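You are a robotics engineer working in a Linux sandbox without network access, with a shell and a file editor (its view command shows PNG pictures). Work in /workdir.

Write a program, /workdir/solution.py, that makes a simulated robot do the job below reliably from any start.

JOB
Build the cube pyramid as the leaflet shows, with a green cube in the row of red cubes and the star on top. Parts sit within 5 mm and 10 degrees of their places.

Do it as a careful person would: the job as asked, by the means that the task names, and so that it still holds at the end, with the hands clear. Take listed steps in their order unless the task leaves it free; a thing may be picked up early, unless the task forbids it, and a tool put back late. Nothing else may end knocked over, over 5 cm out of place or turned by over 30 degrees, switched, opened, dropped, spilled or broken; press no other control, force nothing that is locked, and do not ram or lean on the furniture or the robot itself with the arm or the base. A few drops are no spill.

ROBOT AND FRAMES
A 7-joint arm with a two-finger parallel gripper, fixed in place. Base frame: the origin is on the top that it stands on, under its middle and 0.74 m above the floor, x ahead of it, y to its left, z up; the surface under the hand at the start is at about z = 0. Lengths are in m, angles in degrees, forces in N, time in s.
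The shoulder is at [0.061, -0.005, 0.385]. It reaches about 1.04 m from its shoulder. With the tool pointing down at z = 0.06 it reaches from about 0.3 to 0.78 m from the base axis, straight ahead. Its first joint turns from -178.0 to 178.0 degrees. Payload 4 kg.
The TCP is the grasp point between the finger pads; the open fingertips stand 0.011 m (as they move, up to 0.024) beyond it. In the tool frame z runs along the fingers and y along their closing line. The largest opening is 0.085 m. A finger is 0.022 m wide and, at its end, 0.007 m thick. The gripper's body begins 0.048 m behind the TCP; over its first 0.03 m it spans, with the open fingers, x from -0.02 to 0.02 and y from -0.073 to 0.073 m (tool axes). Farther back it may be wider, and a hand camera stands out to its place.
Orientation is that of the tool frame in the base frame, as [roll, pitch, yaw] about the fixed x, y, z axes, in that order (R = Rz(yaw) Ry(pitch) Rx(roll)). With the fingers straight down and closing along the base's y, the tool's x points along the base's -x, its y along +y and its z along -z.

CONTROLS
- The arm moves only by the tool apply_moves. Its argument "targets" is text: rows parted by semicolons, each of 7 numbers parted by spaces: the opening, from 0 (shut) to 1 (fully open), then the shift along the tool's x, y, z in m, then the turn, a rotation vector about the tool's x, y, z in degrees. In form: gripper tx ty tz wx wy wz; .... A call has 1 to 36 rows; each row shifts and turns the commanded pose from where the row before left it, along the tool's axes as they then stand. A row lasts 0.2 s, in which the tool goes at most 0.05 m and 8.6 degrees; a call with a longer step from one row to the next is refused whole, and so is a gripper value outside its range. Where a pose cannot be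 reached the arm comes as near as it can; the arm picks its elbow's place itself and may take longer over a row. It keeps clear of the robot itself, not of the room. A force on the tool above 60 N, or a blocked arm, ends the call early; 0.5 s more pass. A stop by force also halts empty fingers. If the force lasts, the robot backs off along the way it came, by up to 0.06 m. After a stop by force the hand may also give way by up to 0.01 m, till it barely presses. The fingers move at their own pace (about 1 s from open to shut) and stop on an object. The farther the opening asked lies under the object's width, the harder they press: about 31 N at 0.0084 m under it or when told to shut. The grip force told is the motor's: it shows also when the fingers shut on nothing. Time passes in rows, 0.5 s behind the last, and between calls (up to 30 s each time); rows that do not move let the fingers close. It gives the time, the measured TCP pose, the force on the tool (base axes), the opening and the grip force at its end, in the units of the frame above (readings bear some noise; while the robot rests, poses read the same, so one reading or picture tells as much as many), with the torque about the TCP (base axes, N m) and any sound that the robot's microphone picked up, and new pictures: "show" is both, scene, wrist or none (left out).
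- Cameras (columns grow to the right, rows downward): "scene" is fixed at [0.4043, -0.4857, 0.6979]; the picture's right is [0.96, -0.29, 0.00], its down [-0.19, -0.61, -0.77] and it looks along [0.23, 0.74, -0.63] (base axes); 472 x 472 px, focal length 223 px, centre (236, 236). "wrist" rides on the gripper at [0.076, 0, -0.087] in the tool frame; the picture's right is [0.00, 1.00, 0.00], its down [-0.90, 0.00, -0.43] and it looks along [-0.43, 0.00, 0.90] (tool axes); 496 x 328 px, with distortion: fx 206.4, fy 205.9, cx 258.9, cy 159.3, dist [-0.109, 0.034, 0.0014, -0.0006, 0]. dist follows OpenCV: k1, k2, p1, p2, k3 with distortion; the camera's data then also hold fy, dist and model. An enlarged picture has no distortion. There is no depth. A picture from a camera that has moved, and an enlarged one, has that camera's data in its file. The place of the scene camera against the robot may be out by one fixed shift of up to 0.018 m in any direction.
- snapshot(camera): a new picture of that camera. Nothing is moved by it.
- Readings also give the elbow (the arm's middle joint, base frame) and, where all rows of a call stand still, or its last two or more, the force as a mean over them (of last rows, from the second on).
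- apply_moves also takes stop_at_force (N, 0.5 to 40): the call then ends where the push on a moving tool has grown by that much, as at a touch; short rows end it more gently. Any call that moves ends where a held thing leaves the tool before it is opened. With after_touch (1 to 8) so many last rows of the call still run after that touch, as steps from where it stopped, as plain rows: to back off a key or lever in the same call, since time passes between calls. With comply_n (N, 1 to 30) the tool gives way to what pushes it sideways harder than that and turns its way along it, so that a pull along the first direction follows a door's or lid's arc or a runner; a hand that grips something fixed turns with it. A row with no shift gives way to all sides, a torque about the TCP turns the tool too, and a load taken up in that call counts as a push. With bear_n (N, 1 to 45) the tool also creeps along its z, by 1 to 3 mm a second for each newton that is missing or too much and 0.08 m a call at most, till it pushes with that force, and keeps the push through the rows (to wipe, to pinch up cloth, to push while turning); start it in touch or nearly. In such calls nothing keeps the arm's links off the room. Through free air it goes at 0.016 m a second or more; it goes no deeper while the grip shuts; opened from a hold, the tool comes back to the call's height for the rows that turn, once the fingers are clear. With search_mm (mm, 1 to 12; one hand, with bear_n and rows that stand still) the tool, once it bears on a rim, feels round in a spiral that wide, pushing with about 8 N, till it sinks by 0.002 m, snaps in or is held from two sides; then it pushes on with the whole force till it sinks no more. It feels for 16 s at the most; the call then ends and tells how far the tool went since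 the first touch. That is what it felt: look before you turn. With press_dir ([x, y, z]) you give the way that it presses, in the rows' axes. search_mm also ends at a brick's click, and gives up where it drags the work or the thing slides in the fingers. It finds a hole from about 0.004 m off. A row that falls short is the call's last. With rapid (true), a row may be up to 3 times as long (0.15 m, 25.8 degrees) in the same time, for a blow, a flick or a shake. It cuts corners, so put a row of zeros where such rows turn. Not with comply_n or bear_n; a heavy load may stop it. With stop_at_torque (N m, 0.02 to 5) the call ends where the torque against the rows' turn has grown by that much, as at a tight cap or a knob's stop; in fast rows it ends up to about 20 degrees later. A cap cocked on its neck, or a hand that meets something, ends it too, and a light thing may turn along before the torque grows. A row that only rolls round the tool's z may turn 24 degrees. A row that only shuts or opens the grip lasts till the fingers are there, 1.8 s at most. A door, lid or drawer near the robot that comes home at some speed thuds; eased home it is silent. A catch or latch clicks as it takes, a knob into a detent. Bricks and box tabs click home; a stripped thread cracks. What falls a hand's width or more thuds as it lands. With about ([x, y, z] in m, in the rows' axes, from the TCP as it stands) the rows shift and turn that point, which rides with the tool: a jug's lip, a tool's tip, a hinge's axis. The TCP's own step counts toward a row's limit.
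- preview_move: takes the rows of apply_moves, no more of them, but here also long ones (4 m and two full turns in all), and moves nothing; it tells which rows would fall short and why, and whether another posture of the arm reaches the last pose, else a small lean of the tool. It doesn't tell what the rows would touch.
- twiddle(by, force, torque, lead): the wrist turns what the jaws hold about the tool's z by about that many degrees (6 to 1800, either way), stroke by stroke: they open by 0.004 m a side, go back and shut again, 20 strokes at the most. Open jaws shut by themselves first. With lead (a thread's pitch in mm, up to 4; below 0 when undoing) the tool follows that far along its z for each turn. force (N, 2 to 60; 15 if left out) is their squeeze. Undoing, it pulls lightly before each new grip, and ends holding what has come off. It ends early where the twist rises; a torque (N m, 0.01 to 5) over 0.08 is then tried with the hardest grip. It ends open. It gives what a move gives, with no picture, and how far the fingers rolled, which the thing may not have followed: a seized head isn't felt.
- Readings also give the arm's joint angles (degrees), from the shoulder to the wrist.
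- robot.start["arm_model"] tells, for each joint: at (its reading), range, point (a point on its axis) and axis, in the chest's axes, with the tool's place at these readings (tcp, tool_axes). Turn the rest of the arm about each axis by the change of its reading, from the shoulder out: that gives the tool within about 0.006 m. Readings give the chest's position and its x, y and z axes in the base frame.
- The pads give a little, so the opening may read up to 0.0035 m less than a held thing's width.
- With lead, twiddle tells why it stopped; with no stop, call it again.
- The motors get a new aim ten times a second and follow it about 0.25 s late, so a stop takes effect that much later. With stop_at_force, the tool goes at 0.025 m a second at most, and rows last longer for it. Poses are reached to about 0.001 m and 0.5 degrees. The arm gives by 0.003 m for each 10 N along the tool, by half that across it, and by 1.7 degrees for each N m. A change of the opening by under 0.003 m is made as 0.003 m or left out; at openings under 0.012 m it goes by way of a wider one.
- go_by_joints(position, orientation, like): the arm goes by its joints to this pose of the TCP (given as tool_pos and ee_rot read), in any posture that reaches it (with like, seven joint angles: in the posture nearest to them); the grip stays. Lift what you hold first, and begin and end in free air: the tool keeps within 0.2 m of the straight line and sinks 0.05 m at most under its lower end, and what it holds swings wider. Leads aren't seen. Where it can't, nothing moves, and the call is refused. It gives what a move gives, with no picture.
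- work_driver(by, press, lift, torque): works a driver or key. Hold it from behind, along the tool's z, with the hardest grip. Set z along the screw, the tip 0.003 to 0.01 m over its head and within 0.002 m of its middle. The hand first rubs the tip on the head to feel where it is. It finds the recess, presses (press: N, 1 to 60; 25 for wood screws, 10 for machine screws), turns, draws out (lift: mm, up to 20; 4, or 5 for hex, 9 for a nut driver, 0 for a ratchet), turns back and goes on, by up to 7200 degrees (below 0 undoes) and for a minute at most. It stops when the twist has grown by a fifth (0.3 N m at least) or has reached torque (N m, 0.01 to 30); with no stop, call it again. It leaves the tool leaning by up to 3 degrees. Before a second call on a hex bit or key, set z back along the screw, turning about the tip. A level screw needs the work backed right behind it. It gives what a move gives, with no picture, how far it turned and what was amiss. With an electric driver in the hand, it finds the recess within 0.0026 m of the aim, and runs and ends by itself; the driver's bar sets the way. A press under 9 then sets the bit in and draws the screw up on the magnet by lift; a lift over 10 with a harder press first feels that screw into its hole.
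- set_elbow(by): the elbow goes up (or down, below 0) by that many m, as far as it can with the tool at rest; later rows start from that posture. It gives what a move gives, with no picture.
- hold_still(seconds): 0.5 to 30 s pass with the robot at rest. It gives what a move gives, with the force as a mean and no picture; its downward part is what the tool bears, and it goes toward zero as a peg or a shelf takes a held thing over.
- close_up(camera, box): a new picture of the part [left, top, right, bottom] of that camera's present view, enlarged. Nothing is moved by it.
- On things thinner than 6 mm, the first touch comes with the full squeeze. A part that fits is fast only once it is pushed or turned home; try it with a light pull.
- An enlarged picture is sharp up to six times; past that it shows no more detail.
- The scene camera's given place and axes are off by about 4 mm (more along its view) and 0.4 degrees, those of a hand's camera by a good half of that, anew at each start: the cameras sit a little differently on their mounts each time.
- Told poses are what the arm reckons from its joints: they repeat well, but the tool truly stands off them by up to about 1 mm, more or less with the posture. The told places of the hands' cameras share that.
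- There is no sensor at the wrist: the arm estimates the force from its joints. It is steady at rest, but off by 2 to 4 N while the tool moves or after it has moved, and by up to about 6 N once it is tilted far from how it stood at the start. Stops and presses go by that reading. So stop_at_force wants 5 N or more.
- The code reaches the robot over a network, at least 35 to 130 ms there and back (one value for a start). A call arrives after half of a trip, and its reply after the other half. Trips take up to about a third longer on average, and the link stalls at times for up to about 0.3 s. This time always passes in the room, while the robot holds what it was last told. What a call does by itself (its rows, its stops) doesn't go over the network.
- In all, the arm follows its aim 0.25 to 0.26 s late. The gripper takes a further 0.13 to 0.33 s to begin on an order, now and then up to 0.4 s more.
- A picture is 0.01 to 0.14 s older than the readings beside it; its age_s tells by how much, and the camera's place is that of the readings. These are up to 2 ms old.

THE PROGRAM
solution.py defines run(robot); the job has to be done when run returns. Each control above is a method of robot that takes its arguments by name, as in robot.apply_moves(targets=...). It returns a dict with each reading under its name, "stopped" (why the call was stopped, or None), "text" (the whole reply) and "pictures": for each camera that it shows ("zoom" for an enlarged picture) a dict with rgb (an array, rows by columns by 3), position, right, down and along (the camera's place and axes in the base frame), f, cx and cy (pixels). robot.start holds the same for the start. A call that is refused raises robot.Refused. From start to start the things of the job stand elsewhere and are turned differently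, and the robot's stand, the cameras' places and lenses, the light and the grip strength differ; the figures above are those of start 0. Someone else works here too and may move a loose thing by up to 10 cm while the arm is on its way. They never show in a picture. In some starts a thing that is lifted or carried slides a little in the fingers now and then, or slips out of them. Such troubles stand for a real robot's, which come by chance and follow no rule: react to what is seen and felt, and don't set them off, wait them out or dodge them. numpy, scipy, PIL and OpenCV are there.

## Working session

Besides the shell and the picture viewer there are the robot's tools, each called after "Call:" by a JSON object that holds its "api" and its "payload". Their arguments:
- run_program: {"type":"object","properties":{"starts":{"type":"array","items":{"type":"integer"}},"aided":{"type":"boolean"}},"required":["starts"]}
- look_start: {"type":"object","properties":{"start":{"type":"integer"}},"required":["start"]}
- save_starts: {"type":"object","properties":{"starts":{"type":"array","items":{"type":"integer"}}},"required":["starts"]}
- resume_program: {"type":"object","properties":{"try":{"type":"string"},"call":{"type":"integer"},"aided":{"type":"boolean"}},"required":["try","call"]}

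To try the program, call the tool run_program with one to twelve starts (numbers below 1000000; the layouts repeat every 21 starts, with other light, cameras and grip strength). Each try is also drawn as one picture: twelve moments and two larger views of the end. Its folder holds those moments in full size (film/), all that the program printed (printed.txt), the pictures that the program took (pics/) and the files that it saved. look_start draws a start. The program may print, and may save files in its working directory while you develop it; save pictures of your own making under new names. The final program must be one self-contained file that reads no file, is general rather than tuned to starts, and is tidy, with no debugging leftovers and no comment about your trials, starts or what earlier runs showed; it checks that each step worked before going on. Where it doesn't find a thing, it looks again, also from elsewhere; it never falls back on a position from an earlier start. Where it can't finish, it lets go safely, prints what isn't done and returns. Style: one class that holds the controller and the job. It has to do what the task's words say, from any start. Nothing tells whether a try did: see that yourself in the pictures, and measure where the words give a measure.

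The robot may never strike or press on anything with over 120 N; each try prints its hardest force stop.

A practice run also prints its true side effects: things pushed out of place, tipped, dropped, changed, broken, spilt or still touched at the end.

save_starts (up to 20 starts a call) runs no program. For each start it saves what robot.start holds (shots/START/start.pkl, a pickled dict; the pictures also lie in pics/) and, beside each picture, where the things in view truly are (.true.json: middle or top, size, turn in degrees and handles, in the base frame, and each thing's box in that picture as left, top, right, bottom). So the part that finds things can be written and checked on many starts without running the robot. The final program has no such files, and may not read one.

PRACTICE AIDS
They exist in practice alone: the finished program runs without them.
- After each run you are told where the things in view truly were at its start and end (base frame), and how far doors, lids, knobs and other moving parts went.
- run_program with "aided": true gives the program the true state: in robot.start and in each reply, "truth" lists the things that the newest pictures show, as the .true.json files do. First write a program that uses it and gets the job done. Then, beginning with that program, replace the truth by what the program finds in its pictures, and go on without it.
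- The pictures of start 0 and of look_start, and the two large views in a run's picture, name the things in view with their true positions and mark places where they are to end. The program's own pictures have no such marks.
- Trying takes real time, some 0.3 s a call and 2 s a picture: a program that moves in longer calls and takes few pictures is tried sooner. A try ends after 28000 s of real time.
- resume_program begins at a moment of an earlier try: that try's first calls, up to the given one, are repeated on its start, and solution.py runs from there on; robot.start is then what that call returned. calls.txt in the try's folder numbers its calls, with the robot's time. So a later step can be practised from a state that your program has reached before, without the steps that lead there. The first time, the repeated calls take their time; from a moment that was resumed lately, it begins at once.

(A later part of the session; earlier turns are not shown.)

View /workdir/runs/016_start17/film.png

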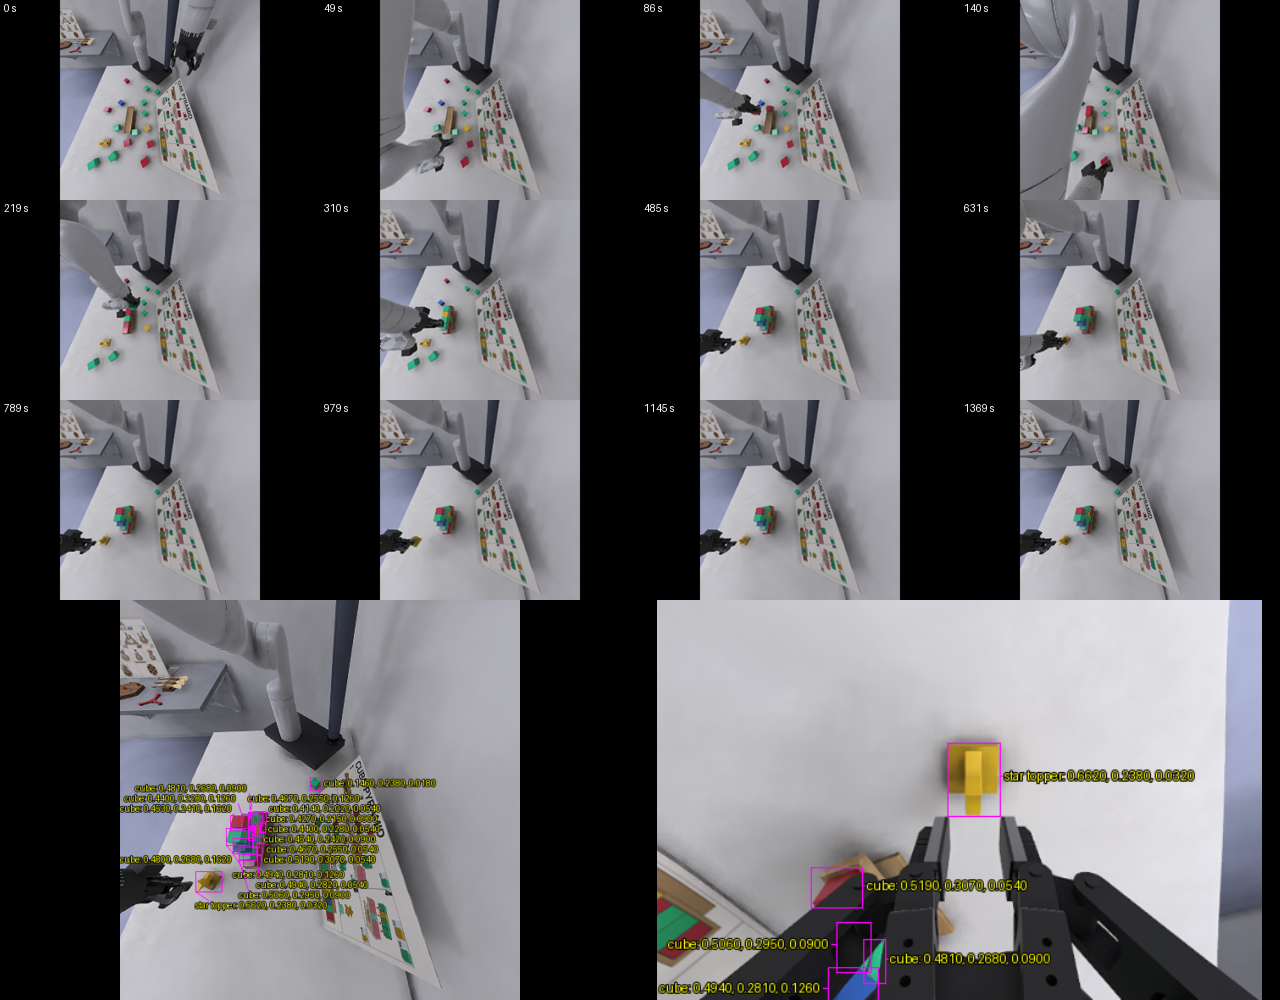

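```bash
cd /workdir/dev; wc -l p*.py tail.py; cat p1_head.py
```

```text
  434 p1_head.py
  201 p2_vision.py
  162 p3_arm.py
  654 p4_job.py
   27 probe.py
   83 tail.py
 1561 total
"""Build the leaflet's cube pyramid on its stand and put the star on top.

Every part is found by its colour, fitted as a 3D model to the edges in the wrist camera's
pictures, gripped where the hand has room, measured again in the fingers and set down against
the stand as the same picture shows it. Poses are 4x4 matrices; lengths are in metres.
"""
import itertools
from types import SimpleNamespace as Record

import cv2
import numpy as np
from scipy.linalg import block_diag
from scipy.ndimage import map_coordinates
from scipy.spatial import ConvexHull
from scipy.spatial.transform import Rotation

RED, GREEN, BLUE, YELLOW, WOOD = 1, 2, 3, 4, 5
COLOUR_NAMES = {RED: "red", GREEN: "green", BLUE: "blue", YELLOW: "yellow"}

# The leaflet's rows, from the bottom up and from left to right as seen from the front.
ROWS = [
    [RED, RED, GREEN, RED, RED],
    [GREEN, YELLOW, GREEN, GREEN],
    [GREEN, GREEN, BLUE],
    [RED, GREEN],
    [GREEN],
]

# Coloured spots of the leaflet's print: colour, way right of its middle, way up from its foot.
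LEAFLET_PRINT = [
    (RED, 0.078, 0.201), (RED, 0.021, 0.207), (RED, -0.03, 0.227), (RED, -0.074, 0.232),
    (RED, -0.064, 0.139), (RED, 0.026, 0.044), (RED, 0.175, 0.044), (GREEN, 0.052, 0.044),
    (GREEN, -0.097, 0.048), (GREEN, 0.049, 0.226), (GREEN, 0.05, 0.14), (GREEN, -0.041, 0.138),
    (GREEN, 0.158, 0.044), (GREEN, 0.163, 0.233), (BLUE, 0.142, 0.045), (BLUE, -0.14, 0.169),
    (YELLOW, 0.101, 0.044), (YELLOW, 0.15, 0.136),
]
LEAFLET_LEAN = np.radians(30)

CUBE = 0.036
CUBE_ROUND = 0.0015
PITCH = 0.0375
TRAY_OUTER = (0.0978, 0.0239)
TRAY_INNER = (0.0929, 0.0189)
TRAY_FLOOR = 0.036
TRAY_RIM = 0.0425
STAR_BASE = 0.0436
STAR_BASE_HEIGHT = 0.012
STAR_SOCKET = 0.008
STAR_HEIGHT = 0.063
STAR_RADIUS = 0.028
STAR_THICKNESS = 0.0124

SHOULDER = np.array([0.06, 0.0, 0.385])
UPPER_ARM, FOREARM, HAND_LENGTH = 0.4208, 0.314, 0.3095
MOST_ROLL = np.radians(140)
FULL_OPENING = 0.0853
GRIP_DEPTH = 0.015
RELEASE = 0.014
LIFT = 0.078
NEAR = 0.28
TOUCH_FORCE = 10
MOST_STEPS = 90
MOST_SETBACKS = 8
HELD_BOX = [125, 85, 395, 265]
AHEAD_BOX = [94, 0, 424, 220]

# Where a close fit is tried, jam after jam: ahead of the hand and to its left, in mm. The rounded
# edge of the star's base makes it look a little farther from the camera than it is.
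GAP_NUDGES = [(0, 0), (1, 0), (-1, 0), (2, 0), (-2, 0)]
TRAY_NUDGES = [(0, 0), (0, 0.7), (0, -0.7), (0, 1.4), (0, -1.4), (1.5, 0), (-1.5, 0)]
SOCKET_NUDGES = [(-0.6, 0), (-1.3, 0), (0.1, 0), (-0.6, 0.6), (-0.6, -0.6), (-2, 0), (0.8, 0), (0.1, 0.6),
                 (-1.3, -0.6), (0.1, -0.6), (-1.3, 0.6), (-0.6, 1.2), (-0.6, -1.2)]

# How far a pose may be off, along and about its own axes.
FLAT = np.array([0.004, 0.004, 0, 0, 0, 0.1])
FREE = np.array([0.004, 0.004, 0.004, 0.15, 0.15, 0.15])
MOUNT_ERROR = np.array([0.0025, 0.0025, 0.0035, 0.004, 0.004, 0.004])
READING_ERROR = np.array([0.0001, 0.0001, 0.0006, 0.001, 0.001, 0.0006])
POSTURE_ERROR = np.array([0.0003, 0.0003, 0, 0, 0, 0.001])

X, Y, UP = np.eye(3)


# Geometry

def make_pose(position=(0, 0, 0), rotation=None):
    pose = np.eye(4)
    pose[:3, 3] = position
    if rotation is not None:
        pose[:3, :3] = rotation
    return pose


def turn(axis, angle):
    return cv2.Rodrigues(np.eye(3)["xyz".index(axis)] * float(angle))[0]


def flat_pose(x, y, z, yaw):
    return make_pose((x, y, z), turn("z", yaw))


def twist_pose(twist):
    return make_pose(twist[:3], cv2.Rodrigues(twist[3:])[0])


def tool_pose(position, heading, lean=0.0):
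    """The tool with its camera side toward the heading and its fingers leaning that way."""
    return make_pose(position, turn("z", heading) @ np.diag([1.0, -1, -1]) @ turn("y", lean))


def tool_state(pose):
    """A tool pose as x, y, z, heading and lean."""
    return np.array([*pose[:3, 3], np.arctan2(pose[0, 1], -pose[1, 1]),
                     np.arctan2(pose[2, 0], -pose[2, 2])])


def shifted(pose, shift):
    return make_pose(pose[:3, 3] + shift, pose[:3, :3])


def blend(start, end, share):
    """The pose that share of the way from one pose to another."""
    rotation = Rotation.from_matrix(start[:3, :3].T @ end[:3, :3]).as_rotvec()
    return make_pose(start[:3, 3] + share * (end[:3, 3] - start[:3, 3]),
                     (Rotation.from_matrix(start[:3, :3]) * Rotation.from_rotvec(share * rotation)).as_matrix())


def carry(pose, points):
    return points @ pose[:3, :3].T + pose[:3, 3]


def yaw_of(pose):
    return np.arctan2(pose[1, 0], pose[0, 0])


def bearing_of(point):
    return np.arctan2(point[1] - SHOULDER[1], point[0] - SHOULDER[0])


def wrap(angle, period=2 * np.pi):
    return (angle + period / 2) % period - period / 2


def angle_between(a, b):
    return Rotation.from_matrix(a[:3, :3].T @ b[:3, :3]).magnitude()


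def distance(a, b):
    return np.linalg.norm(a[:3, 3] - b[:3, 3])


def convex(points):
    """A convex solid: its corners and the outward planes of its faces."""
    points = np.asarray(points, float)
    return Record(corners=points, planes=np.unique(ConvexHull(points).equations.round(6), axis=0))


def block(xs, ys, zs):
    return convex(list(itertools.product(xs, ys, zs)))


def moved(solids, pose):
    result = []
    for solid in solids:
        normals = solid.planes[:, :3] @ pose[:3, :3].T
        planes = np.c_[normals, solid.planes[:, 3] - normals @ pose[:3, 3]]
        result.append(Record(corners=carry(pose, solid.corners), planes=planes))
    return result


def packed(solids):
    """The solids as two arrays, each solid filled up to twelve corners and eight planes."""
    corners = np.array([np.resize(solid.corners, (12, 3)) for solid in solids])
    return Record(corners=np.dstack([corners, np.ones(corners.shape[:2])]),
                  planes=np.array([np.resize(solid.planes, (8, 4)) for solid in solids]))


def separation(pack, pose, other):
    """A lower bound of the gap between the pack at the pose and the other; below 0 if they meet."""
    def beyond(planes, corners):
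        heights = corners.swapaxes(0, 1).reshape(-1, 4) @ planes.swapaxes(0, 1).reshape(-1, 4).T
        return heights.reshape(12, len(corners), 8, len(planes)).min(0).max(1)

    return np.maximum(beyond(other.planes, pack.corners @ pose.T),
                      beyond(pack.planes @ np.linalg.inv(pose), other.corners).T).min()


def hidden(points, eye, solids, margin=0.0):
    """Which points have one of the solids, grown by the margin, between them and the eye."""
    result = np.zeros(len(points), bool)
    for solid in solids:
        height = points @ solid.planes[:, :3].T + solid.planes[:, 3] - margin
        rise = (eye - points) @ solid.planes[:, :3].T
        crossing = -height / np.where(np.abs(rise) < 1e-12, 1e-12, rise)
        enter = np.where(rise < -1e-12, crossing, 0).max(1)
        leave = np.where(rise >= -1e-12, crossing, 1).min(1)
        result |= np.maximum(enter, 0) < np.minimum(leave, 1)
    return result


def ring_edges(corners):
    return list(zip(corners, np.roll(corners, -1, axis=0)))


def rectangle(half_x, half_y, z):
    return np.array([(-half_x, -half_y, z), (half_x, -half_y, z),
                     (half_x, half_y, z), (-half_x, half_y, z)])


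def prism_edges(bottom, top):
    return ring_edges(bottom) + ring_edges(top) + list(zip(bottom, top))


def make_shape(solids, edges, **details):
    """A model made of convex solids, with points strewn along its edges and through its core."""
    points, tangents = [], []
    for start, end in edges:
        length = np.linalg.norm(end - start)
        for share in np.linspace(0.14, 0.86, max(2, round(length / 0.004))):
            points.append(start + share * (end - start))
            tangents.append((end - start) / length)
    core = [0.375 * (a + b) + 0.25 * solid.corners.mean(0) for solid in solids
            for a, b in itertools.combinations_with_replacement(solid.corners, 2)]
    return Record(solids=solids, points=np.array(points), tangents=np.array(tangents),
                  core=np.array(core), **details)


def cube_shape():
    half = CUBE / 2
    edges = prism_edges(rectangle(half, half, -half), rectangle(half, half, half))
    return make_shape([block(*[(-half, half)] * 3)], edges, height=CUBE, symmetry=4,
                      rests=[make_pose(half * UP)],
                      holds=[Record(centre=np.zeros(3), axis=Y, width=CUBE)])


def star_shape():
    """The topper about its middle, with the star's faces across y."""
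    half, foot = STAR_BASE / 2, -STAR_HEIGHT / 2
    bottom, top = rectangle(half, half, foot), rectangle(half, half, foot + STAR_BASE_HEIGHT)
    hub = np.array([0, 0, STAR_HEIGHT / 2 - STAR_RADIUS])
    angles = np.arange(10) * np.pi / 5
    radii = STAR_RADIUS * np.tile([1.0, 0.45], 5)
    outline = hub + np.c_[np.sin(angles), np.zeros(10), np.cos(angles)] * radii[:, None]
    across = np.array([0, STAR_THICKNESS / 2, 0])
    solids = [convex([*bottom, *top])]
    for tip in range(0, 10, 2):
        kite = np.array([hub, outline[tip - 1], outline[tip], outline[tip + 1]])
        solids.append(convex([*(kite - across), *(kite + across)]))
    edges = prism_edges(bottom, top) + prism_edges(outline - across, outline + across)
    corners = np.vstack([solid.corners for solid in solids])
    rests = [make_pose(-foot * UP)]
    for lying in (turn("x", np.radians(106.6)), turn("y", np.radians(83))):
        rests.append(make_pose(-(corners @ lying[2]).min() * UP, lying))
    holds = [Record(centre=hub, axis=Y, width=STAR_THICKNESS),
             Record(centre=outline[2] * UP, axis=X, width=2 * outline[2, 0])]
    return make_shape(solids, edges, height=STAR_HEIGHT, symmetry=2, rests=rests, holds=holds)


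def stand_shape():
    """The stand on the table: x runs along the row, and the front faces -y."""
    (long, wide), (inner_long, inner_wide) = TRAY_OUTER, TRAY_INNER
    solids = [block((-long, long), (-wide, wide), (0.031, TRAY_RIM)),
              block((-0.072, 0.072), (-0.04, 0.04), (0.0, 0.007)),
              block((-0.032, 0.032), (-0.018, 0.018), (0.007, 0.031))]
    edges = (ring_edges(rectangle(long, wide, TRAY_RIM))
             + ring_edges(rectangle(inner_long, inner_wide, TRAY_RIM)))
    return make_shape(solids, edges)


def finger_reach(opening):
    """How far the fingertips stand beyond the TCP; they swing on links as the hand opens."""
    link = 0.0572
    return 0.0243 - link + np.sqrt(link ** 2 - (opening / 2 - 0.005) ** 2)


def finger_solids(opening):
    """The fingers, their links and the palm, in the tool frame."""
    gap, tip = opening / 2, finger_reach(opening)
    pad = [(gap, tip), (gap + 0.0075, tip), (gap + 0.0145, tip - 0.006),
           (gap + 0.0145, tip - 0.04), (gap, tip - 0.04)]
    links = [(gap, tip - 0.038), (gap + 0.0145, tip - 0.038), (gap + 0.031, tip - 0.044),
             (0.063 + 0.26 * gap, -0.082), (0.066, -0.095), (0.006, -0.08)]
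    solids = [block((-0.02, 0.02), (-0.03, 0.03), (-0.105, -0.048))]
    for side in (-1, 1):
        for outline, half in ((pad, 0.011), (links, 0.02)):
            solids.append(convex([(x, side * y, z) for x in (-half, half) for y, z in outline]))
    return solids


def hand_solids(opening):
    """The fingers with the gripper's body, the wrist and the cameras, in the tool frame."""
    return finger_solids(opening) + [
        block((-0.042, 0.042), (-0.042, 0.042), (-0.26, -0.095)),
        block((-0.05, 0.05), (-0.06, 0.06), (-0.36, -0.26)),
        block((0.03, 0.1), (-0.015, 0.015), (-0.127, -0.08)),
        block((-0.056, -0.03), (-0.021, 0.021), (-0.123, -0.082)),
        block((0.03, 0.081), (-0.048, 0.048), (-0.17, -0.136))]


CUBE_SHAPE, STAR_SHAPE, STAND_SHAPE = cube_shape(), star_shape(), stand_shape()
ARM_LINKS = [packed([block((0.15, UPPER_ARM + 0.04), (-0.05, 0.05), (-0.045, 0.045))]),
             packed([block((-FOREARM, 0.0), (-0.05, 0.05), (-0.045, 0.045))])]
ROBOT_BODY = [block((-0.11, 0.11), (-0.11, 0.11), (0.0, 0.07)),
              block((-0.115, 0.125), (-0.145, 0.225), (0.065, 0.105)),
              block((0.0, 0.12), (-0.06, 0.06), (0.1, 0.4)),
              block((-0.09, -0.02), (0.13, 0.2), (0.1, 0.8)),
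              block((-0.08, 0.04), (0.07, 0.26), (0.78, 0.9))]
ROBOT_PACK = packed(ROBOT_BODY)
TABLE = block((-2, 2), (-2, 2), (-0.1, 0.0))
LEAFLET_CARD = convex([(x, y, z) for x in (-0.215, 0.215)
                       for y, z in ((-0.005, 0.0), (0.148, 0.265), (0.2, 0.0))])
LEAFLET_ROOM = [convex([(x, y, z) for x in (-0.222, 0.222)
                        for y, z in ((-0.018, 0.0), (0.142, 0.277), (0.21, 0.277), (0.21, 0.0))]),
                block((-2, 2), (0.2, 1), (0, 2))]


# Pictures

def white_balanced(rgb):
    """The picture scaled so that the commonest bright tint, the table's, is white."""
    image = rgb.astype(np.float32)
    pixels = image[::4, ::4].reshape(-1, 3) + 1
    pixels = pixels[pixels.mean(1) >= np.percentile(pixels.mean(1), 45)]
    tints = pixels / pixels.mean(1, keepdims=True)
    near = np.linalg.norm(tints - 1, axis=1) < 0.26
    if near.sum() < 50:
        return image / 200
    for radius in (0.1, 0.05, 0.03):
        offsets = np.linalg.norm(tints - np.median(tints[near], axis=0), axis=1)
        near = offsets <= max(radius, np.percentile(offsets, 1))
    return image / np.median(pixels[near], axis=0)


def colour_labels(image):
    hue, saturation, value = cv2.split(cv2.cvtColor(image, cv2.COLOR_RGB2HSV))
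    labels = np.zeros(hue.shape, np.uint8)
    labels[(saturation > 0.22) & ((hue > 320) | (hue < 8))] = RED
    labels[(saturation > 0.22) & (hue > 125) & (hue < 180)] = GREEN
    labels[(saturation > 0.36) & (hue > 200) & (hue < 245)] = BLUE
    labels[(saturation > 0.22) & (hue > 18) & (hue < 42)] = WOOD
    labels[(saturation > np.where(hue > 42, 0.33, 0.55)) & (hue > 39) & (hue < 65)] = YELLOW
    labels[value < 0.16] = 0
    return labels


def camera_pose(picture):
    axes = np.array([picture["right"], picture["down"], picture["along"]]).T
    return make_pose(picture["position"], Rotation.from_matrix(axes).as_matrix())


def make_view(picture):
    """A picture without distortion, with its colour labels and its camera's pose."""
    image = white_balanced(picture["rgb"])
    centre = np.array([picture["cx"], picture["cy"]]) - 0.5
    valid = np.ones(image.shape[:2], np.uint8)
    if picture.get("dist") is not None:
        lens = np.array([[picture["f"], 0, centre[0]], [0, picture["fy"], centre[1]], [0, 0, 1]])
        border = np.array([image.shape[1], image.shape[0]]) // 20
        centre = centre + border
        ideal = np.array([[picture["f"], 0, centre[0]], [0, picture["f"], centre[1]], [0, 0, 1]])
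        size = (int(image.shape[1] + 2 * border[0]), int(image.shape[0] + 2 * border[1]))
        maps = cv2.initUndistortRectifyMap(lens, np.array(picture["dist"], float), None, ideal,
                                           size, cv2.CV_32FC1)
        image = cv2.remap(image, *maps, cv2.INTER_LINEAR, borderMode=cv2.BORDER_REPLICATE)
        valid = cv2.remap(valid, *maps, cv2.INTER_NEAREST)
    image = cv2.GaussianBlur(image, (0, 0), 0.7)
    return Record(image=image, labels=colour_labels(image) * valid, valid=valid > 0,
                  pose=camera_pose(picture), f=picture["f"], centre=centre, hand=[])


def project(view, points):
    local = (points - view.pose[:3, 3]) @ view.pose[:3, :3]
    return local[..., :2] / np.maximum(local[..., 2:], 1e-3) * view.f + view.centre


def pixel_rays(view, pixels):
    flat = (np.atleast_2d(pixels) - view.centre) / view.f
    return np.c_[flat, np.ones(len(flat))] @ view.pose[:3, :3].T


def on_level(view, pixels, z):
    """Where the pixels' rays meet the level z."""
    rays, eye = pixel_rays(view, pixels), view.pose[:3, 3]
    return eye + rays * ((z - eye[2]) / np.minimum(rays[:, 2], -1e-6))[:, None]


def values_at(array, pixels):
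    """The array's values at the pixels, and zero outside it."""
    cols, rows = np.moveaxis(np.round(np.clip(pixels, -1, 1e4)).astype(int), -1, 0)
    inside = (cols >= 0) & (rows >= 0) & (cols < array.shape[1]) & (rows < array.shape[0])
    return np.where(inside, array[rows * inside, cols * inside], array.dtype.type(0))


def silhouette(view, corner_sets):
    mask = np.zeros(view.labels.shape, np.uint8)
    for corners in corner_sets:
        pixels = np.clip(project(view, corners), -2e4, 2e4)
        hull = cv2.convexHull(np.round(pixels * 8).astype(np.int32))
        cv2.fillConvexPoly(mask, hull, 1, shift=3)
    return mask > 0


def outline_of(view, shape, pose):
    return silhouette(view, [carry(pose, solid.corners) for solid in shape.solids])


def blobs(mask, least):
    """The mask's connected patches of at least that many pixels, the largest first."""
    count, index, stats, _ = cv2.connectedComponentsWithStats(mask.astype(np.uint8), None, 4)
    areas = stats[:, cv2.CC_STAT_AREA]
    return [index == i for i in np.argsort(-areas) if i > 0 and areas[i] >= least]


def middle_of(mask):
    moments = cv2.moments(mask.astype(np.uint8), True)
    return np.array([moments["m10"], moments["m01"]]) / max(moments["m00"], 1)


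def match_outline(view, shape, blob, known, rests, yaws):
    """The pose, among turns of the resting poses, whose outline covers the blob best."""
    best = (0.0, None)
    middle = middle_of(blob)
    for rest, yaw in itertools.product(rests, yaws):
        level = max(rest[2, 3], CUBE / 2)
        aim = on_level(view, middle, level)[0]
        pose = flat_pose(aim[0], aim[1], 0, yaw) @ rest
        outline = outline_of(view, shape, pose) & known
        if outline.any():
            pose = shifted(pose, aim - on_level(view, middle_of(outline), level)[0])
            outline = outline_of(view, shape, pose) & known
            share = np.count_nonzero(outline & blob) / np.count_nonzero(outline | blob)
            if share > best[0]:
                best = (share, pose)
    return best
```

```bash
cd /workdir/dev; cat p3_arm.py
```

```text
# Arm and plans

def pose_from(reply):
    return make_pose(reply["tool_pos"], Rotation.from_euler("xyz", reply["ee_rot"], True).as_matrix())


def link_poses(tool):
    """The upper arm and the forearm, elbow up, for a tool pose; None if it is out of reach."""
    wrist = tool[:3, 3] - HAND_LENGTH * tool[:3, 2]
    span = np.linalg.norm(wrist - SHOULDER)
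    if not 0.255 < span < 0.727:
        return None
    rise = np.arcsin((wrist - SHOULDER)[2] / span)
    upper = rise + np.arccos((UPPER_ARM ** 2 + span ** 2 - FOREARM ** 2) / (2 * UPPER_ARM * span))
    lower = rise - np.arccos((FOREARM ** 2 + span ** 2 - UPPER_ARM ** 2) / (2 * FOREARM * span))
    swing = turn("z", bearing_of(wrist))
    links = make_pose(SHOULDER, swing @ turn("y", -upper)), make_pose(wrist, swing @ turn("y", -lower))
    return links if links[1][:3, 0] @ tool[:3, 2] > np.cos(np.radians(110)) else None


def wrist_roll(tool):
    """How far the tool's heading is turned from the way that the arm points."""
    return wrap(tool_state(tool)[3] - bearing_of(tool[:3, 3] - HAND_LENGTH * tool[:3, 2]))


def clearance(tool, hand, room):
    """How far hand and arm stay from the room, and the hand from the robot; -1 if out of reach."""
    links = link_poses(tool)
    if links is None:
        return -1.0
    return min(separation(hand, tool, ROBOT_PACK),
               *(separation(pack, pose, room) for pack, pose in zip([hand, *ARM_LINKS], [tool, *links])))


def backed_off(tool, rise=LIFT):
    """The tool drawn back and up by that height, halfway between its axis and the vertical."""
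    way = UP - tool[:3, 2]
    return shifted(tool, way * rise / way[2])


def has_room(tool, opening, room):
    """Whether the open hand can go in to the tool pose and out again."""
    hand = packed(hand_solids(opening))
    return all(clearance(backed_off(tool, rise), hand, room) > 0.002 + 0.05 * rise
               for rise in np.linspace(0, LIFT, 5))


def steps_between(start, end, stride, swing):
    """Poses from one tool pose to another, at most a stride and a swing apart."""
    count = int(max(distance(start, end) / stride, angle_between(start, end) / swing)) + 1
    return [blend(start, end, share) for share in np.arange(1, count + 1) / count]


def poses_along(states, stride, swing):
    """Tool poses along a line of tool states, with a pause at each corner."""
    poses = []
    for start, end in itertools.pairwise(states):
        change = end - start
        count = np.ceil(max(np.linalg.norm(change[:3]) / stride, np.linalg.norm(change[3:]) / swing))
        for share in np.r_[0, np.arange(1, count + 1) / count] if count else []:
            state = start + share * change
            poses.append(tool_pose(state[:3], *state[3:]))
    return poses


def routes(start, end):
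    """Lines of tool states from one state to another, the lower and straighter ones first."""
    for radius, share in [(None, 0.5), *itertools.product((0.45, 0.33, 0.6), (0.5, 0, 1))]:
        for height in (0.0, 0.16, 0.22, 0.3, 0.38):
            first, last = start.copy(), end.copy()
            first[2], last[2] = max(start[2], height), max(end[2], height)
            middle = []
            if radius:
                bearing = (bearing_of(start) + bearing_of(end)) / 2
                middle = [np.r_[(SHOULDER + radius * turn("z", bearing) @ X)[:2], max(first[2], last[2]),
                                (start + share * (end - start))[3:]]]
            yield [start, first, *middle, last, end]


def row_text(poses, opening):
    """The rows that lead through the poses, in the form that apply_moves takes."""
    rows = []
    for start, end in itertools.pairwise(poses):
        step = np.linalg.inv(start) @ end
        numbers = [opening / FULL_OPENING, *step[:3, 3], *Rotation.from_matrix(step[:3, :3]).as_rotvec(True)]
        rows.append(" ".join(f"{number:.6f}" for number in numbers))
    return "; ".join(rows)


def righted(shape, pose):
    """The same pose, but for a cube with its axes renamed so that z points most nearly up."""
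    if shape is not CUBE_SHAPE:
        return pose
    top = np.abs(pose[2, :3]).argmax()
    x, z = pose[:3, (top + 1) % 3], pose[:3, top] * np.sign(pose[2, top])
    return make_pose(pose[:3, 3], np.c_[x, np.cross(z, x), z])


def alike_poses(shape, pose):
    return [pose @ flat_pose(0, 0, 0, 2 * np.pi * i / shape.symmetry) for i in range(shape.symmetry)]


def grasp_choices(part, plain):
    """The ways to grip a part, the upright, square and roomy ones first; or only plain ones."""
    leans = np.radians(range(-20, 21, 5) if plain else range(-55, 80, 5))
    skews = np.radians([0] if plain else range(-24, 25, 8))
    choices = []
    for rank, hold in enumerate(part.shape.holds[:1] if plain else part.shape.holds):
        for pose in alike_poses(part.shape, part.pose):
            axis = pose[:3, :3] @ hold.axis
            heading = np.arctan2(axis[1], axis[0]) - np.pi / 2
            cost = rank + 0.05 * wrap(heading - bearing_of(pose[:3, 3])) ** 2
            if abs(axis[2]) < 0.5:
                choices += [(cost + abs(lean) + 4 * abs(skew) + tight, pose, hold, heading, lean, skew, slack)
                            for lean in leans for skew in skews for slack, tight in ((0.02, 0), (0.01, 0.2))]
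    for _, pose, hold, heading, lean, skew, slack in sorted(choices, key=lambda choice: choice[0]):
        tool = tool_pose(carry(pose, hold.centre) + 0.006 * abs(np.sin(lean)) * UP, heading + skew, lean)
        tool = shifted(tool, -GRIP_DEPTH * tool[:3, 2])
        if abs(wrist_roll(tool)) < MOST_ROLL and link_poses(tool):
            yield Record(tool=tool, part_pose=pose, hold=hold,
                         opening=min(hold.width + 0.03 * abs(skew) + slack, FULL_OPENING))


def grip_of(grasp):
    """The part's pose in the tool frame once the closing fingers have squared it."""
    grip = np.linalg.inv(grasp.tool) @ grasp.part_pose
    grip[:3, :3] = Rotation.align_vectors(-Y, grip[:3, :3] @ grasp.hold.axis)[0].as_matrix() @ grip[:3, :3]
    grip[1, 3] = 0
    return grip


def pyramid_slots():
    """The places of the parts in the stand's frame, in the leaflet's order.

    The lip is how deep a part has to go into a close fit: the tray, or the star's own socket.
    """
    slots, below = [], []
    for level, colours in enumerate(ROWS):
        height = TRAY_FLOOR + (level + 0.5) * CUBE
        below = [Record(name=f"{COLOUR_NAMES[colour]} cube {i + 1} of row {level + 1}", colour=colour,
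                        shape=CUBE_SHAPE, rests_on=below[i:i + 2], part=None,
                        lip=0.0 if level else TRAY_RIM - TRAY_FLOOR,
                        pose=flat_pose((i - (len(colours) - 1) / 2) * PITCH, 0, height, 0))
                 for i, colour in enumerate(colours)]
        slots += below if level else [below[i] for i in (0, 1, 4, 3, 2)]
    seat = shifted(below[0].pose, (CUBE / 2 - STAR_SOCKET + STAR_HEIGHT / 2) * UP)
    return slots + [Record(name="star", colour=YELLOW, shape=STAR_SHAPE, rests_on=below, part=None,
                           lip=STAR_SOCKET, pose=seat)]


def suits(part, slot):
    return part.colour == slot.colour and part.shape is slot.shape


def solids_of(parts):
    return [solid for part in parts for solid in moved(part.shape.solids, part.pose)]


def without(parts, *left_out):
    return [part for part in parts if all(part is not other for other in left_out)]
```

```bash
cd /workdir/dev; sed -n 1,420p p4_job.py
```

```text
class PyramidBuilder:
    """The controller and the job. A step that fails raises RuntimeError and is planned anew."""

    def __init__(self, robot):
        self.robot = robot
        self.slots = pyramid_slots()
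        self.stand = None
        self.leaflet = None
        self.spots = []
        self.parts = []
        self.lost = 0
        self.held = None
        self.opening = FULL_OPENING
        self.read(robot.start)
        self.aim = self.tool
        self.mount = np.linalg.inv(self.tool) @ camera_pose(robot.start["pictures"]["wrist"])
        self.doubt = np.diag(np.r_[MOUNT_ERROR, FLAT] ** 2)

    # Moving

    def read(self, reply):
        self.tool = pose_from(reply)
        self.width = reply["gripper_width"]
        self.force = np.array(reply["contact_force"])
        self.joints = np.radians(reply["joint angles"])

    def follow(self, poses, **options):
        """Move through closely spaced poses; tells whether nothing stopped the arm."""
        for first in range(0, len(poses), 36):
            batch = poses[first:first + 36]
            reply = self.robot.apply_moves(targets=row_text([self.aim, *batch], self.opening), **options)
            self.read(reply)
            self.aim = self.tool if reply["stopped"] else batch[-1]
            if self.held and self.width < self.held.hold.width - 0.006:
                self.held = None
                raise RuntimeError("the part slipped out of the fingers")
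            if reply["stopped"]:
                return False
        return True

    def glide(self, poses):
        """Move through free air and come to rest; what the arm then misses by corrects the aim."""
        if not self.follow(poses + poses[-1:] * 2) or distance(self.tool, self.aim) > 0.008:
            raise RuntimeError("the arm was stopped on its way")
        self.aim = blend(self.aim, self.tool, 0.6)

    def move(self, goal):
        self.glide(steps_between(self.aim, goal, 0.025, np.radians(6)))

    def feel_toward(self, goal):
        """Move slowly, and no farther than to a touch; tells whether the way was free."""
        start, line = self.aim[:3, 3], goal[:3, 3] - self.aim[:3, 3]
        stride = np.clip(np.linalg.norm(line) / 6, 0.002, 0.005)
        if self.follow(steps_between(self.aim, goal, stride, np.radians(2)), stop_at_force=TOUCH_FORCE):
            return True
        self.aim = make_pose(start + line * ((self.tool[:3, 3] - start) @ line) / (line @ line), goal[:3, :3])
        return False

    def settle(self, goal, tolerance):
        """Creep up on the goal until the held part's foot is that near it sideways, or touches."""
        foot, force = carry(self.held.grip, -self.held.shape.height / 2 * UP), self.force
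        for attempt in range(8):
            miss = carry(goal, foot) - carry(self.tool, foot)
            if (np.linalg.norm(miss[:2]) < tolerance * (1 + attempt / 6) and abs(miss[2]) < 0.001
                    or np.linalg.norm(self.force - force) > 6):
                return
            self.move(goal)

    def set_opening(self, opening):
        self.opening = opening
        self.follow([self.aim])

    def can_follow(self, poses):
        """Whether the robot's own preview finds the poses in reach."""
        poses = poses[::-1][::len(poses) // 36 + 1][::-1]
        return "would fall short" not in self.robot.preview_move(
            targets=row_text([self.aim, *poses], self.opening))

    def travel(self, goal):
        """Go through free air to the goal by the lowest route that is clear."""
        start, end = tool_state(self.aim), tool_state(goal)
        roll = self.joints[6] + wrap(wrist_roll(self.aim) - self.joints[6])
        end[3] = start[3] + wrap(end[3] - wrist_roll(goal)) - wrap(start[3] - roll) + wrist_roll(goal) - roll
        hand, room = self.hand(), self.room(self.parts)
        ends = [(pose, clearance(pose, hand, room) - 0.003) for pose in (self.aim, goal)]
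        for margin, route in itertools.product((0.015, 0.005), routes(start, end)):
            if all(clearance(pose, hand, room) > min(margin, *(gap + 0.2 * distance(pose, at) for at, gap in ends))
                   for pose in poses_along(route, 0.02, np.radians(5))):
                poses = poses_along(route, 0.04, np.radians(8)) + [goal]
                if self.can_follow(poses):
                    self.glide(poses)
                    return
        raise RuntimeError("there is no clear route")

    def hand(self):
        if self.held:
            return packed(hand_solids(self.width) + moved(self.held.shape.solids, self.held.grip))
        return packed(hand_solids(self.width) + finger_solids(self.opening))

    def room(self, parts):
        """What the arm has to keep clear of, with the given parts."""
        solids = [TABLE] + solids_of(parts)
        if self.leaflet is not None:
            solids += moved(LEAFLET_ROOM, self.leaflet) + moved(STAND_SHAPE.solids, self.stand)
        return packed(solids)

    # Seeing

    def look(self, box=None):
        """A view from the wrist camera, enlarged if a box is given."""
        if box is None:
            view = make_view(self.robot.snapshot(camera="wrist")["pictures"]["wrist"])
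        else:
            view = make_view(self.robot.close_up(camera="wrist", box=box)["pictures"]["zoom"])
        view.tool, view.pose = self.tool, self.tool @ self.mount
        view.hand = moved(finger_solids(self.width), self.tool)
        if self.held:
            self.measure_grip(view, box is not None)
            view.hand += moved(self.held.shape.solids, self.tool @ self.held.grip)
        return view

    def fuse(self, view, fit, spread, pose=None):
        """Correct the camera's mount and the stand's pose by the edges of a fit.

        The fit is of the stand, or of a held part that is at the pose to within the spread; the
        part's corrected pose is returned.
        """
        def model(values):
            mount, stand = self.mount @ twist_pose(values[:6]), self.stand @ twist_pose(values[6:12])
            view.pose = view.tool @ mount
            return mount, stand, (stand if pose is None else pose) @ twist_pose(values[12:])

        values, doubt = kalman_step(lambda values: edge_misses(view, fit, model(values)[2]),
                                    block_diag(self.doubt, np.diag(spread ** 2)))
        self.doubt = doubt[:12, :12]
        self.mount, self.stand, pose = model(values)
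        return pose

    def measure_grip(self, view, enlarged):
        """Find the held part in the view; it can slide between the pads and turn about them."""
        part, axis = self.held, np.abs(self.held.hold.axis)
        blockers = solids_of(self.parts)
        slides = sorted(itertools.product((0, 1, -1, 2, -2), (0, -1, 1, -2, -3, -4), (0, 1, -1, 2, -2)),
                        key=lambda slide: np.abs(slide).sum())
        starts = (shifted(self.tool @ part.grip, 0.004 * (x * self.tool[:3, 0] + z * UP))
                  @ twist_pose(np.r_[0, 0, 0, 0.2 * angle * axis]) for x, z, angle in slides)
        fit = best_fit(view, part.shape, starts, np.r_[0.003 - 0.0023 * axis, 0.008 + 0.09 * axis], 0.003, blockers)
        if fit.share < 0.5 or fit.count < 25:
            return
        gripped = self.tool @ part.gripped
        slide = np.linalg.inv(gripped) @ fit.pose
        if abs(slide[2, 3]) > 0.0025 or angle_between(gripped, fit.pose) > np.radians(4.5):
            part.gripped = np.linalg.inv(self.tool) @ fit.pose
            part.grip, part.slid = part.gripped, True
        elif enlarged:
            spread = np.r_[0.003 - 0.0028 * axis, 0.004 + 0.02 * part.slid * axis]
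            spread[2] = 0.002 if part.slid else 0.0006
            part.grip = np.linalg.inv(self.tool) @ self.fuse(view, fit, spread, gripped)

    def sight_stand(self, view):
        """Follow the tray's rim, which seems to shift a little with the arm's posture."""
        fit = fit_edges(view, STAND_SHAPE, self.stand, (0.001, 0.001, 0.001, 0, 0, 0.005), 0.002,
                        solids_of(self.parts))
        if fit.share > 0.7 and fit.count > 12:
            self.doubt[6:, 6:] += np.diag(POSTURE_ERROR ** 2)
            self.fuse(view, fit, READING_ERROR)

    def scenery(self):
        return ROBOT_BODY + moved([LEAFLET_CARD], self.leaflet) + moved(STAND_SHAPE.solids, self.stand)

    def observe(self, view):
        """Bring the list of parts up to date with what the view shows."""
        for part in sorted(self.parts, key=lambda part: distance(part.pose, view.pose)):
            self.track(view, part)
        clear = open_area(view, moved([LEAFLET_CARD], self.leaflet))
        least = 0.15 * (CUBE * view.f / view.pose[2, 3]) ** 2
        for colour in COLOUR_NAMES:
            known = clear & open_area(view, solids_of([part for part in self.parts if part.colour == colour]))
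            for blob in blobs((view.labels == colour) & known, least)[:12]:
                self.discover(view, blob, colour, known & (blob | (view.labels == 0)), 2)
        self.match_slots()

    def fit_part(self, view, shape, pose, reach, blockers):
        """Fit a part as standing level, unless a tilted or raised pose fits far better."""
        levels = [shape.height / 2] + [slot.pose[2, 3] for slot in self.slots if slot.shape is shape]
        level = min(levels, key=lambda z: abs(z - pose[2, 3]))
        flat = Record(share=-1.0)
        if abs(level - pose[2, 3]) < 0.01 and pose[2, 2] > 0.9:
            flat = fit_edges(view, shape, flat_pose(*pose[:2, 3], level, yaw_of(pose)), FLAT, reach, blockers)
        if flat.share > 0.65:
            return flat
        free = fit_edges(view, shape, pose, FREE, reach, blockers)
        free.pose = righted(shape, free.pose)
        clearly = angle_between(free.pose, flat_pose(0, 0, 0, yaw_of(free.pose))) > np.radians(8)
        return free if flat.share < 0 or (free.share > 0.8 and (clearly or flat.share < 0.4)) else flat

    def track(self, view, part):
        """Refine a part's pose if the view is a good one, and forget the part if it is not there."""
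        filled = [slot for slot in self.slots if slot.part]
        span = distance(view.pose, part.pose)
        if span > max(0.45, part.span) or any(part is below.part for slot in filled for below in slot.rests_on):
            return
        blockers = self.scenery() + solids_of(without(self.parts, part))
        sight, cover = colour_cover(view, part.shape, part.pose, part.colour, blockers)
        seated = any(part is slot.part for slot in filled)
        if seated:
            good_view = self.over_tray(view.tool[:3, 3]) and view.pose[2, 3] - part.pose[2, 3] > 0.87 * span
        else:
            good_view = span < max(NEAR, 0.9 * part.span)
        if sight < (0.5 if seated else 0.35) or (cover > 0.5 and not good_view):
            return
        fit = self.fit_part(view, part.shape, part.pose, 0.001 + 0.008 * part.span, blockers)
        if fit.share > 0.65 and colour_cover(view, part.shape, fit.pose, part.colour, blockers)[1] > 0.5:
            if fit.count > 20 and (seated or sight > 0.7 or part.span < NEAR):
                part.pose, part.span = fit.pose, span
        elif cover < 0.3 or (sight > 0.8 and fit.share < (0.4 if seated or span > NEAR else 0.65)):
            self.parts = without(self.parts, part)
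        self.match_slots()

    def guess_part(self, view, blob, colour, known):
        """The likeliest part behind a patch of colour, on the table or on the stand, if any."""
        middle = middle_of(blob)
        levels = [0.0] + [level for level in TRAY_FLOOR + CUBE * np.arange(len(ROWS) + 1)
                          if self.over_tray(on_level(view, middle, level + CUBE / 2)[0])
                          and level < max([TRAY_FLOOR] + [part.pose[2, 3] for part in self.parts]) + CUBE * 0.6]
        blockers = self.scenery() + solids_of(self.parts)
        best, likeliest = 0.0, None
        for shape, level in itertools.product((CUBE_SHAPE, STAR_SHAPE)[:1 + (colour == YELLOW)], levels):
            for index, rest in enumerate(shape.rests):
                yaws = np.arange(0, 2 * np.pi / (1 if index else shape.symmetry), np.radians(10))
                share, pose = match_outline(view, shape, blob, known, [shifted(rest, level * UP)], yaws)
                if share < 0.65 or not self.within_reach(pose):
                    continue
                span = distance(view.pose, pose)
                fit = self.fit_part(view, shape, pose, 0.002 + 0.006 * span, blockers)
                sight, cover = colour_cover(view, shape, fit.pose, colour, blockers)
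                merit = share + 0.3 * fit.share * (span < 0.4) - 0.05 * (level > 0) - 0.1 * (index > 0)
                if (merit > best and sight > 0.4 and cover > 0.6 and (fit.share > 0.55 or share > 0.8)
                        and all(distance(fit.pose, part.pose) > 0.8 * CUBE for part in self.parts)):
                    best = merit
                    likeliest = Record(colour=colour, shape=shape, pose=fit.pose,
                                       span=span if sight > 0.7 else max(span, 0.4))
        return likeliest

    def discover(self, view, blob, colour, known, splits):
        """Add the part that a patch of colour shows, or the several that it is made of."""
        part = self.guess_part(view, blob, colour, known)
        span = np.linalg.norm(on_level(view, middle_of(blob), CUBE / 2)[0] - view.pose[:3, 3])
        if part:
            self.parts.append(part)
        elif splits and 1.5 < blob.sum() / (CUBE * view.f / span) ** 2 < 8:
            for half in split_in_two(blob):
                self.discover(view, half, colour, known & (half | ~blob), splits - 1)

    def in_stand(self, point):
        return carry(np.linalg.inv(self.stand), point)

    def over_tray(self, point):
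        return (np.abs(self.in_stand(point)[:2]) < np.add(TRAY_OUTER, 0.008)).all()

    def within_reach(self, pose):
        return (np.linalg.norm((pose[:3, 3] - SHOULDER)[:2]) < 1.02
                and carry(np.linalg.inv(self.leaflet), pose[:3, 3])[1] < 0.2)

    def match_slots(self):
        """Note which part sits in each slot, well within the tolerance and on a sound base."""
        for slot in self.slots:
            seat = self.stand @ slot.pose
            slot.part = next((part for part in self.parts
                              if suits(part, slot) and all(below.part for below in slot.rests_on)
                              and distance(part.pose, seat) < (0.0046 if part is slot.part else 0.0036)
                              and any(angle_between(pose, seat) < np.radians(7)
                                      for pose in alike_poses(CUBE_SHAPE, part.pose))), None)

    def loose_parts(self):
        return without(self.parts, *(slot.part for slot in self.slots))

    def parts_amiss(self):
        """The parts that lie on the stand but not in a slot, the highest first."""
        return sorted((part for part in self.loose_parts()
                       if part.pose[2, 3] > TRAY_FLOOR and self.over_tray(part.pose[:3, 3])),
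                      key=lambda part: -part.pose[2, 3])

    def missing(self):
        """How many of the job's parts are nowhere to be seen."""
        parts = self.parts + ([self.held] if self.held else [])
        return sum(sum(suits(part, slot) for part in parts) <= sum(suits(other, slot) for other in self.slots[:i])
                   for i, slot in enumerate(self.slots))

    # Getting to know the room

    def find_stand(self):
        """The stand's rough pose, from the fixed camera or from turning the hand's camera."""
        views = [make_view(self.robot.snapshot(camera="scene")["pictures"]["scene"]), self.look()]
        bearing = bearing_of(self.aim[:3, 3])
        self.move(shifted(self.aim, max(0.0, 0.33 - self.aim[2, 3]) * UP))
        for roll in np.radians([120, 40, -40, -120, 0]):
            share, stand = max(map(spot_stand, views), key=lambda match: match[0])
            if share > 0.7:
                return stand
            self.travel(tool_pose((*(SHOULDER + 0.36 * turn("z", 0.7 * bearing) @ X)[:2], 0.36), bearing + roll))
            views = [self.look()]
        raise RuntimeError("the stand is not to be seen")

    def survey(self):
        """Find the stand, its front, the leaflet and the parts, and calibrate the camera."""
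        stand = self.find_stand()
        bearing = bearing_of(stand[:3, 3])
        rolls = np.radians([105, 0, -105]) * np.sign(self.joints[6] or 1)
        views = []
        for roll in rolls:
            self.travel(tool_pose(stand[:3, 3] + 0.42 * UP, bearing + roll, 0.15))
            views.append(self.look())
        share, stand = max(map(spot_stand, views), key=lambda match: match[0])
        if share < 0.7:
            raise RuntimeError("the stand is not where it seemed to be")
        leaflet, share = fit_leaflet(views, stand)
        if share < 0.5:
            raise RuntimeError("the leaflet is not to be seen")
        if carry(np.linalg.inv(stand), leaflet[:3, 3])[1] < 0:
            stand = stand @ flat_pose(0, 0, 0, np.pi)
        self.stand, self.leaflet = stand, leaflet
        self.calibrate(bearing + rolls[::-1])
        for view in views:
            view.pose = view.tool @ self.mount
            self.observe(view)
        self.search()
        self.choose_spots()

    def calibrate(self, headings):
        """Look at the tray's rim from close by, with the hand turned to each of the headings."""
        sightings = 0
        for heading, lean in zip(headings, (0.3, -0.1, 0.3)):
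            self.travel(tool_pose(carry(self.stand, TRAY_RIM * UP), heading, lean) @ make_pose((-0.022, 0, -0.155)))
            view = self.look(AHEAD_BOX)
            fit = fit_stand(view, self.stand)
            if fit.share > 0.7:
                self.fuse(view, fit, READING_ERROR + POSTURE_ERROR)
                sightings += 1
        if sightings < 2:
            raise RuntimeError("the stand's rim is not clearly seen")
        self.doubt[6:, 6:] += np.diag(4 * POSTURE_ERROR ** 2)

    def search(self):
        """Look over the table from one place after another until all parts are known.

        From afar the star can pass for a cube, so a yellow part too many is looked at closely.
        """
        for part in self.loose_parts():
            alike = [other for other in self.parts if suits(other, part) and other.colour == YELLOW]
            grasp = len(alike) > 1 and self.plan_grasp(part, None)
            if grasp:
                self.travel(backed_off(grasp.tool))
                self.observe(self.look())
        places = [self.in_stand(self.aim[:3, 3])[:2], (0, -0.05), (0.2, -0.05), (-0.2, -0.05), (0, -0.2),
                  (0.35, 0), (-0.35, 0)]
        for (along, across), roll in itertools.product(places, np.radians([70, -70])):
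            if not self.missing():
                break
            point = carry(self.stand, np.array([along, min(across, 0.08), 0.36])) - SHOULDER
            point[:2] *= np.clip(np.linalg.norm(point[:2]), 0.36, 0.62) / np.linalg.norm(point[:2])
            tool = tool_pose(SHOULDER + point, bearing_of(SHOULDER + point) + roll, 0.2)
            if clearance(tool, self.hand(), self.room(self.parts)) > 0.02:
                self.travel(tool)
                self.observe(self.look())
        self.lost = self.missing()

    def choose_spots(self):
        """Places in easy reach, amid where the parts lie, to set a part down for a new grip."""
        patch = ConvexHull([pose[:2, 3] for pose in [self.stand, self.leaflet] + [part.pose for part in self.parts]])
        grid = carry(self.stand, np.array([(x, y, 0) for x in np.arange(-0.45, 0.46, 0.025)
                                           for y in np.arange(-0.3, 0.11, 0.025)]))
        self.spots = [spot for spot in grid
                      if (patch.equations @ np.r_[spot[:2], 1]).max() < 0.03
                      and 0.34 < np.linalg.norm((spot - SHOULDER)[:2]) < 0.65 and bearing_of(spot) < 1.3
                      and (np.abs(self.in_stand(spot)[:2]) > (0.19, 0.12)).any()]

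    # Planning

    def seat_for(self, slot, part, grasp):
        """The slot's pose on the stand, turned so that the hand has room to set the part there."""
        seats = [seat for seat in alike_poses(slot.shape, slot.pose) if abs(seat[1, :3] @ grasp.hold.axis) > 0.9]
        tools = [(self.stand @ seat @ np.linalg.inv(grasp.grip), seat) for seat in seats]
        room = self.room(without(self.parts, part))
        for tool, seat in sorted(tools, key=lambda pair: abs(wrist_roll(pair[0]))):
            if (abs(wrist_roll(tool)) < MOST_ROLL and tool[2, 2] < -0.9
                    and has_room(tool, grasp.hold.width + RELEASE, room)):
                return seat
        return None

    def free_spot(self):
        """An upright pose on the table, away from other parts, for the held part."""
        part, room = self.held, self.room(self.parts)

        def cost(spot):
            gap = min([0.11] + [np.linalg.norm((other.pose[:3, 3] - spot)[:2]) for other in self.parts])
            return np.linalg.norm(spot - self.aim[:3, 3]) - 20 * gap

        for spot, roll in itertools.product(sorted(self.spots, key=cost)[:30], np.radians([0, 45, -45, 90, -90])):
            pose = flat_pose(spot[0], spot[1], part.shape.height / 2, 0)
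            pose = pose @ flat_pose(0, 0, 0, bearing_of(spot) + roll - tool_state(self.tool_for(pose))[3])
            if (has_room(self.tool_for(pose), part.hold.width + RELEASE, room)
                    and not self.is_awkward(Record(shape=part.shape, pose=pose))):
                return pose
        raise RuntimeError("there is no free spot on the table")

    def is_awkward(self, part):
        """Whether the part would be hard to grip plainly once the pyramid stands."""
        room = self.room([Record(shape=slot.shape, pose=self.stand @ slot.pose) for slot in self.slots[:-1]])
        return part.pose[2, 2] < 0.9 or not any(
            has_room(grasp.tool, grasp.opening, room) for grasp in grasp_choices(part, True))

    def plan_grasp(self, part, slot):
        """A grasp with which the part can go into the slot or, without a slot, onto the table."""
        room = self.room(without(self.parts, part))
        table = packed([TABLE])
        for grasp in grasp_choices(part, slot is not None):
            if not has_room(grasp.tool, grasp.opening, room):
```

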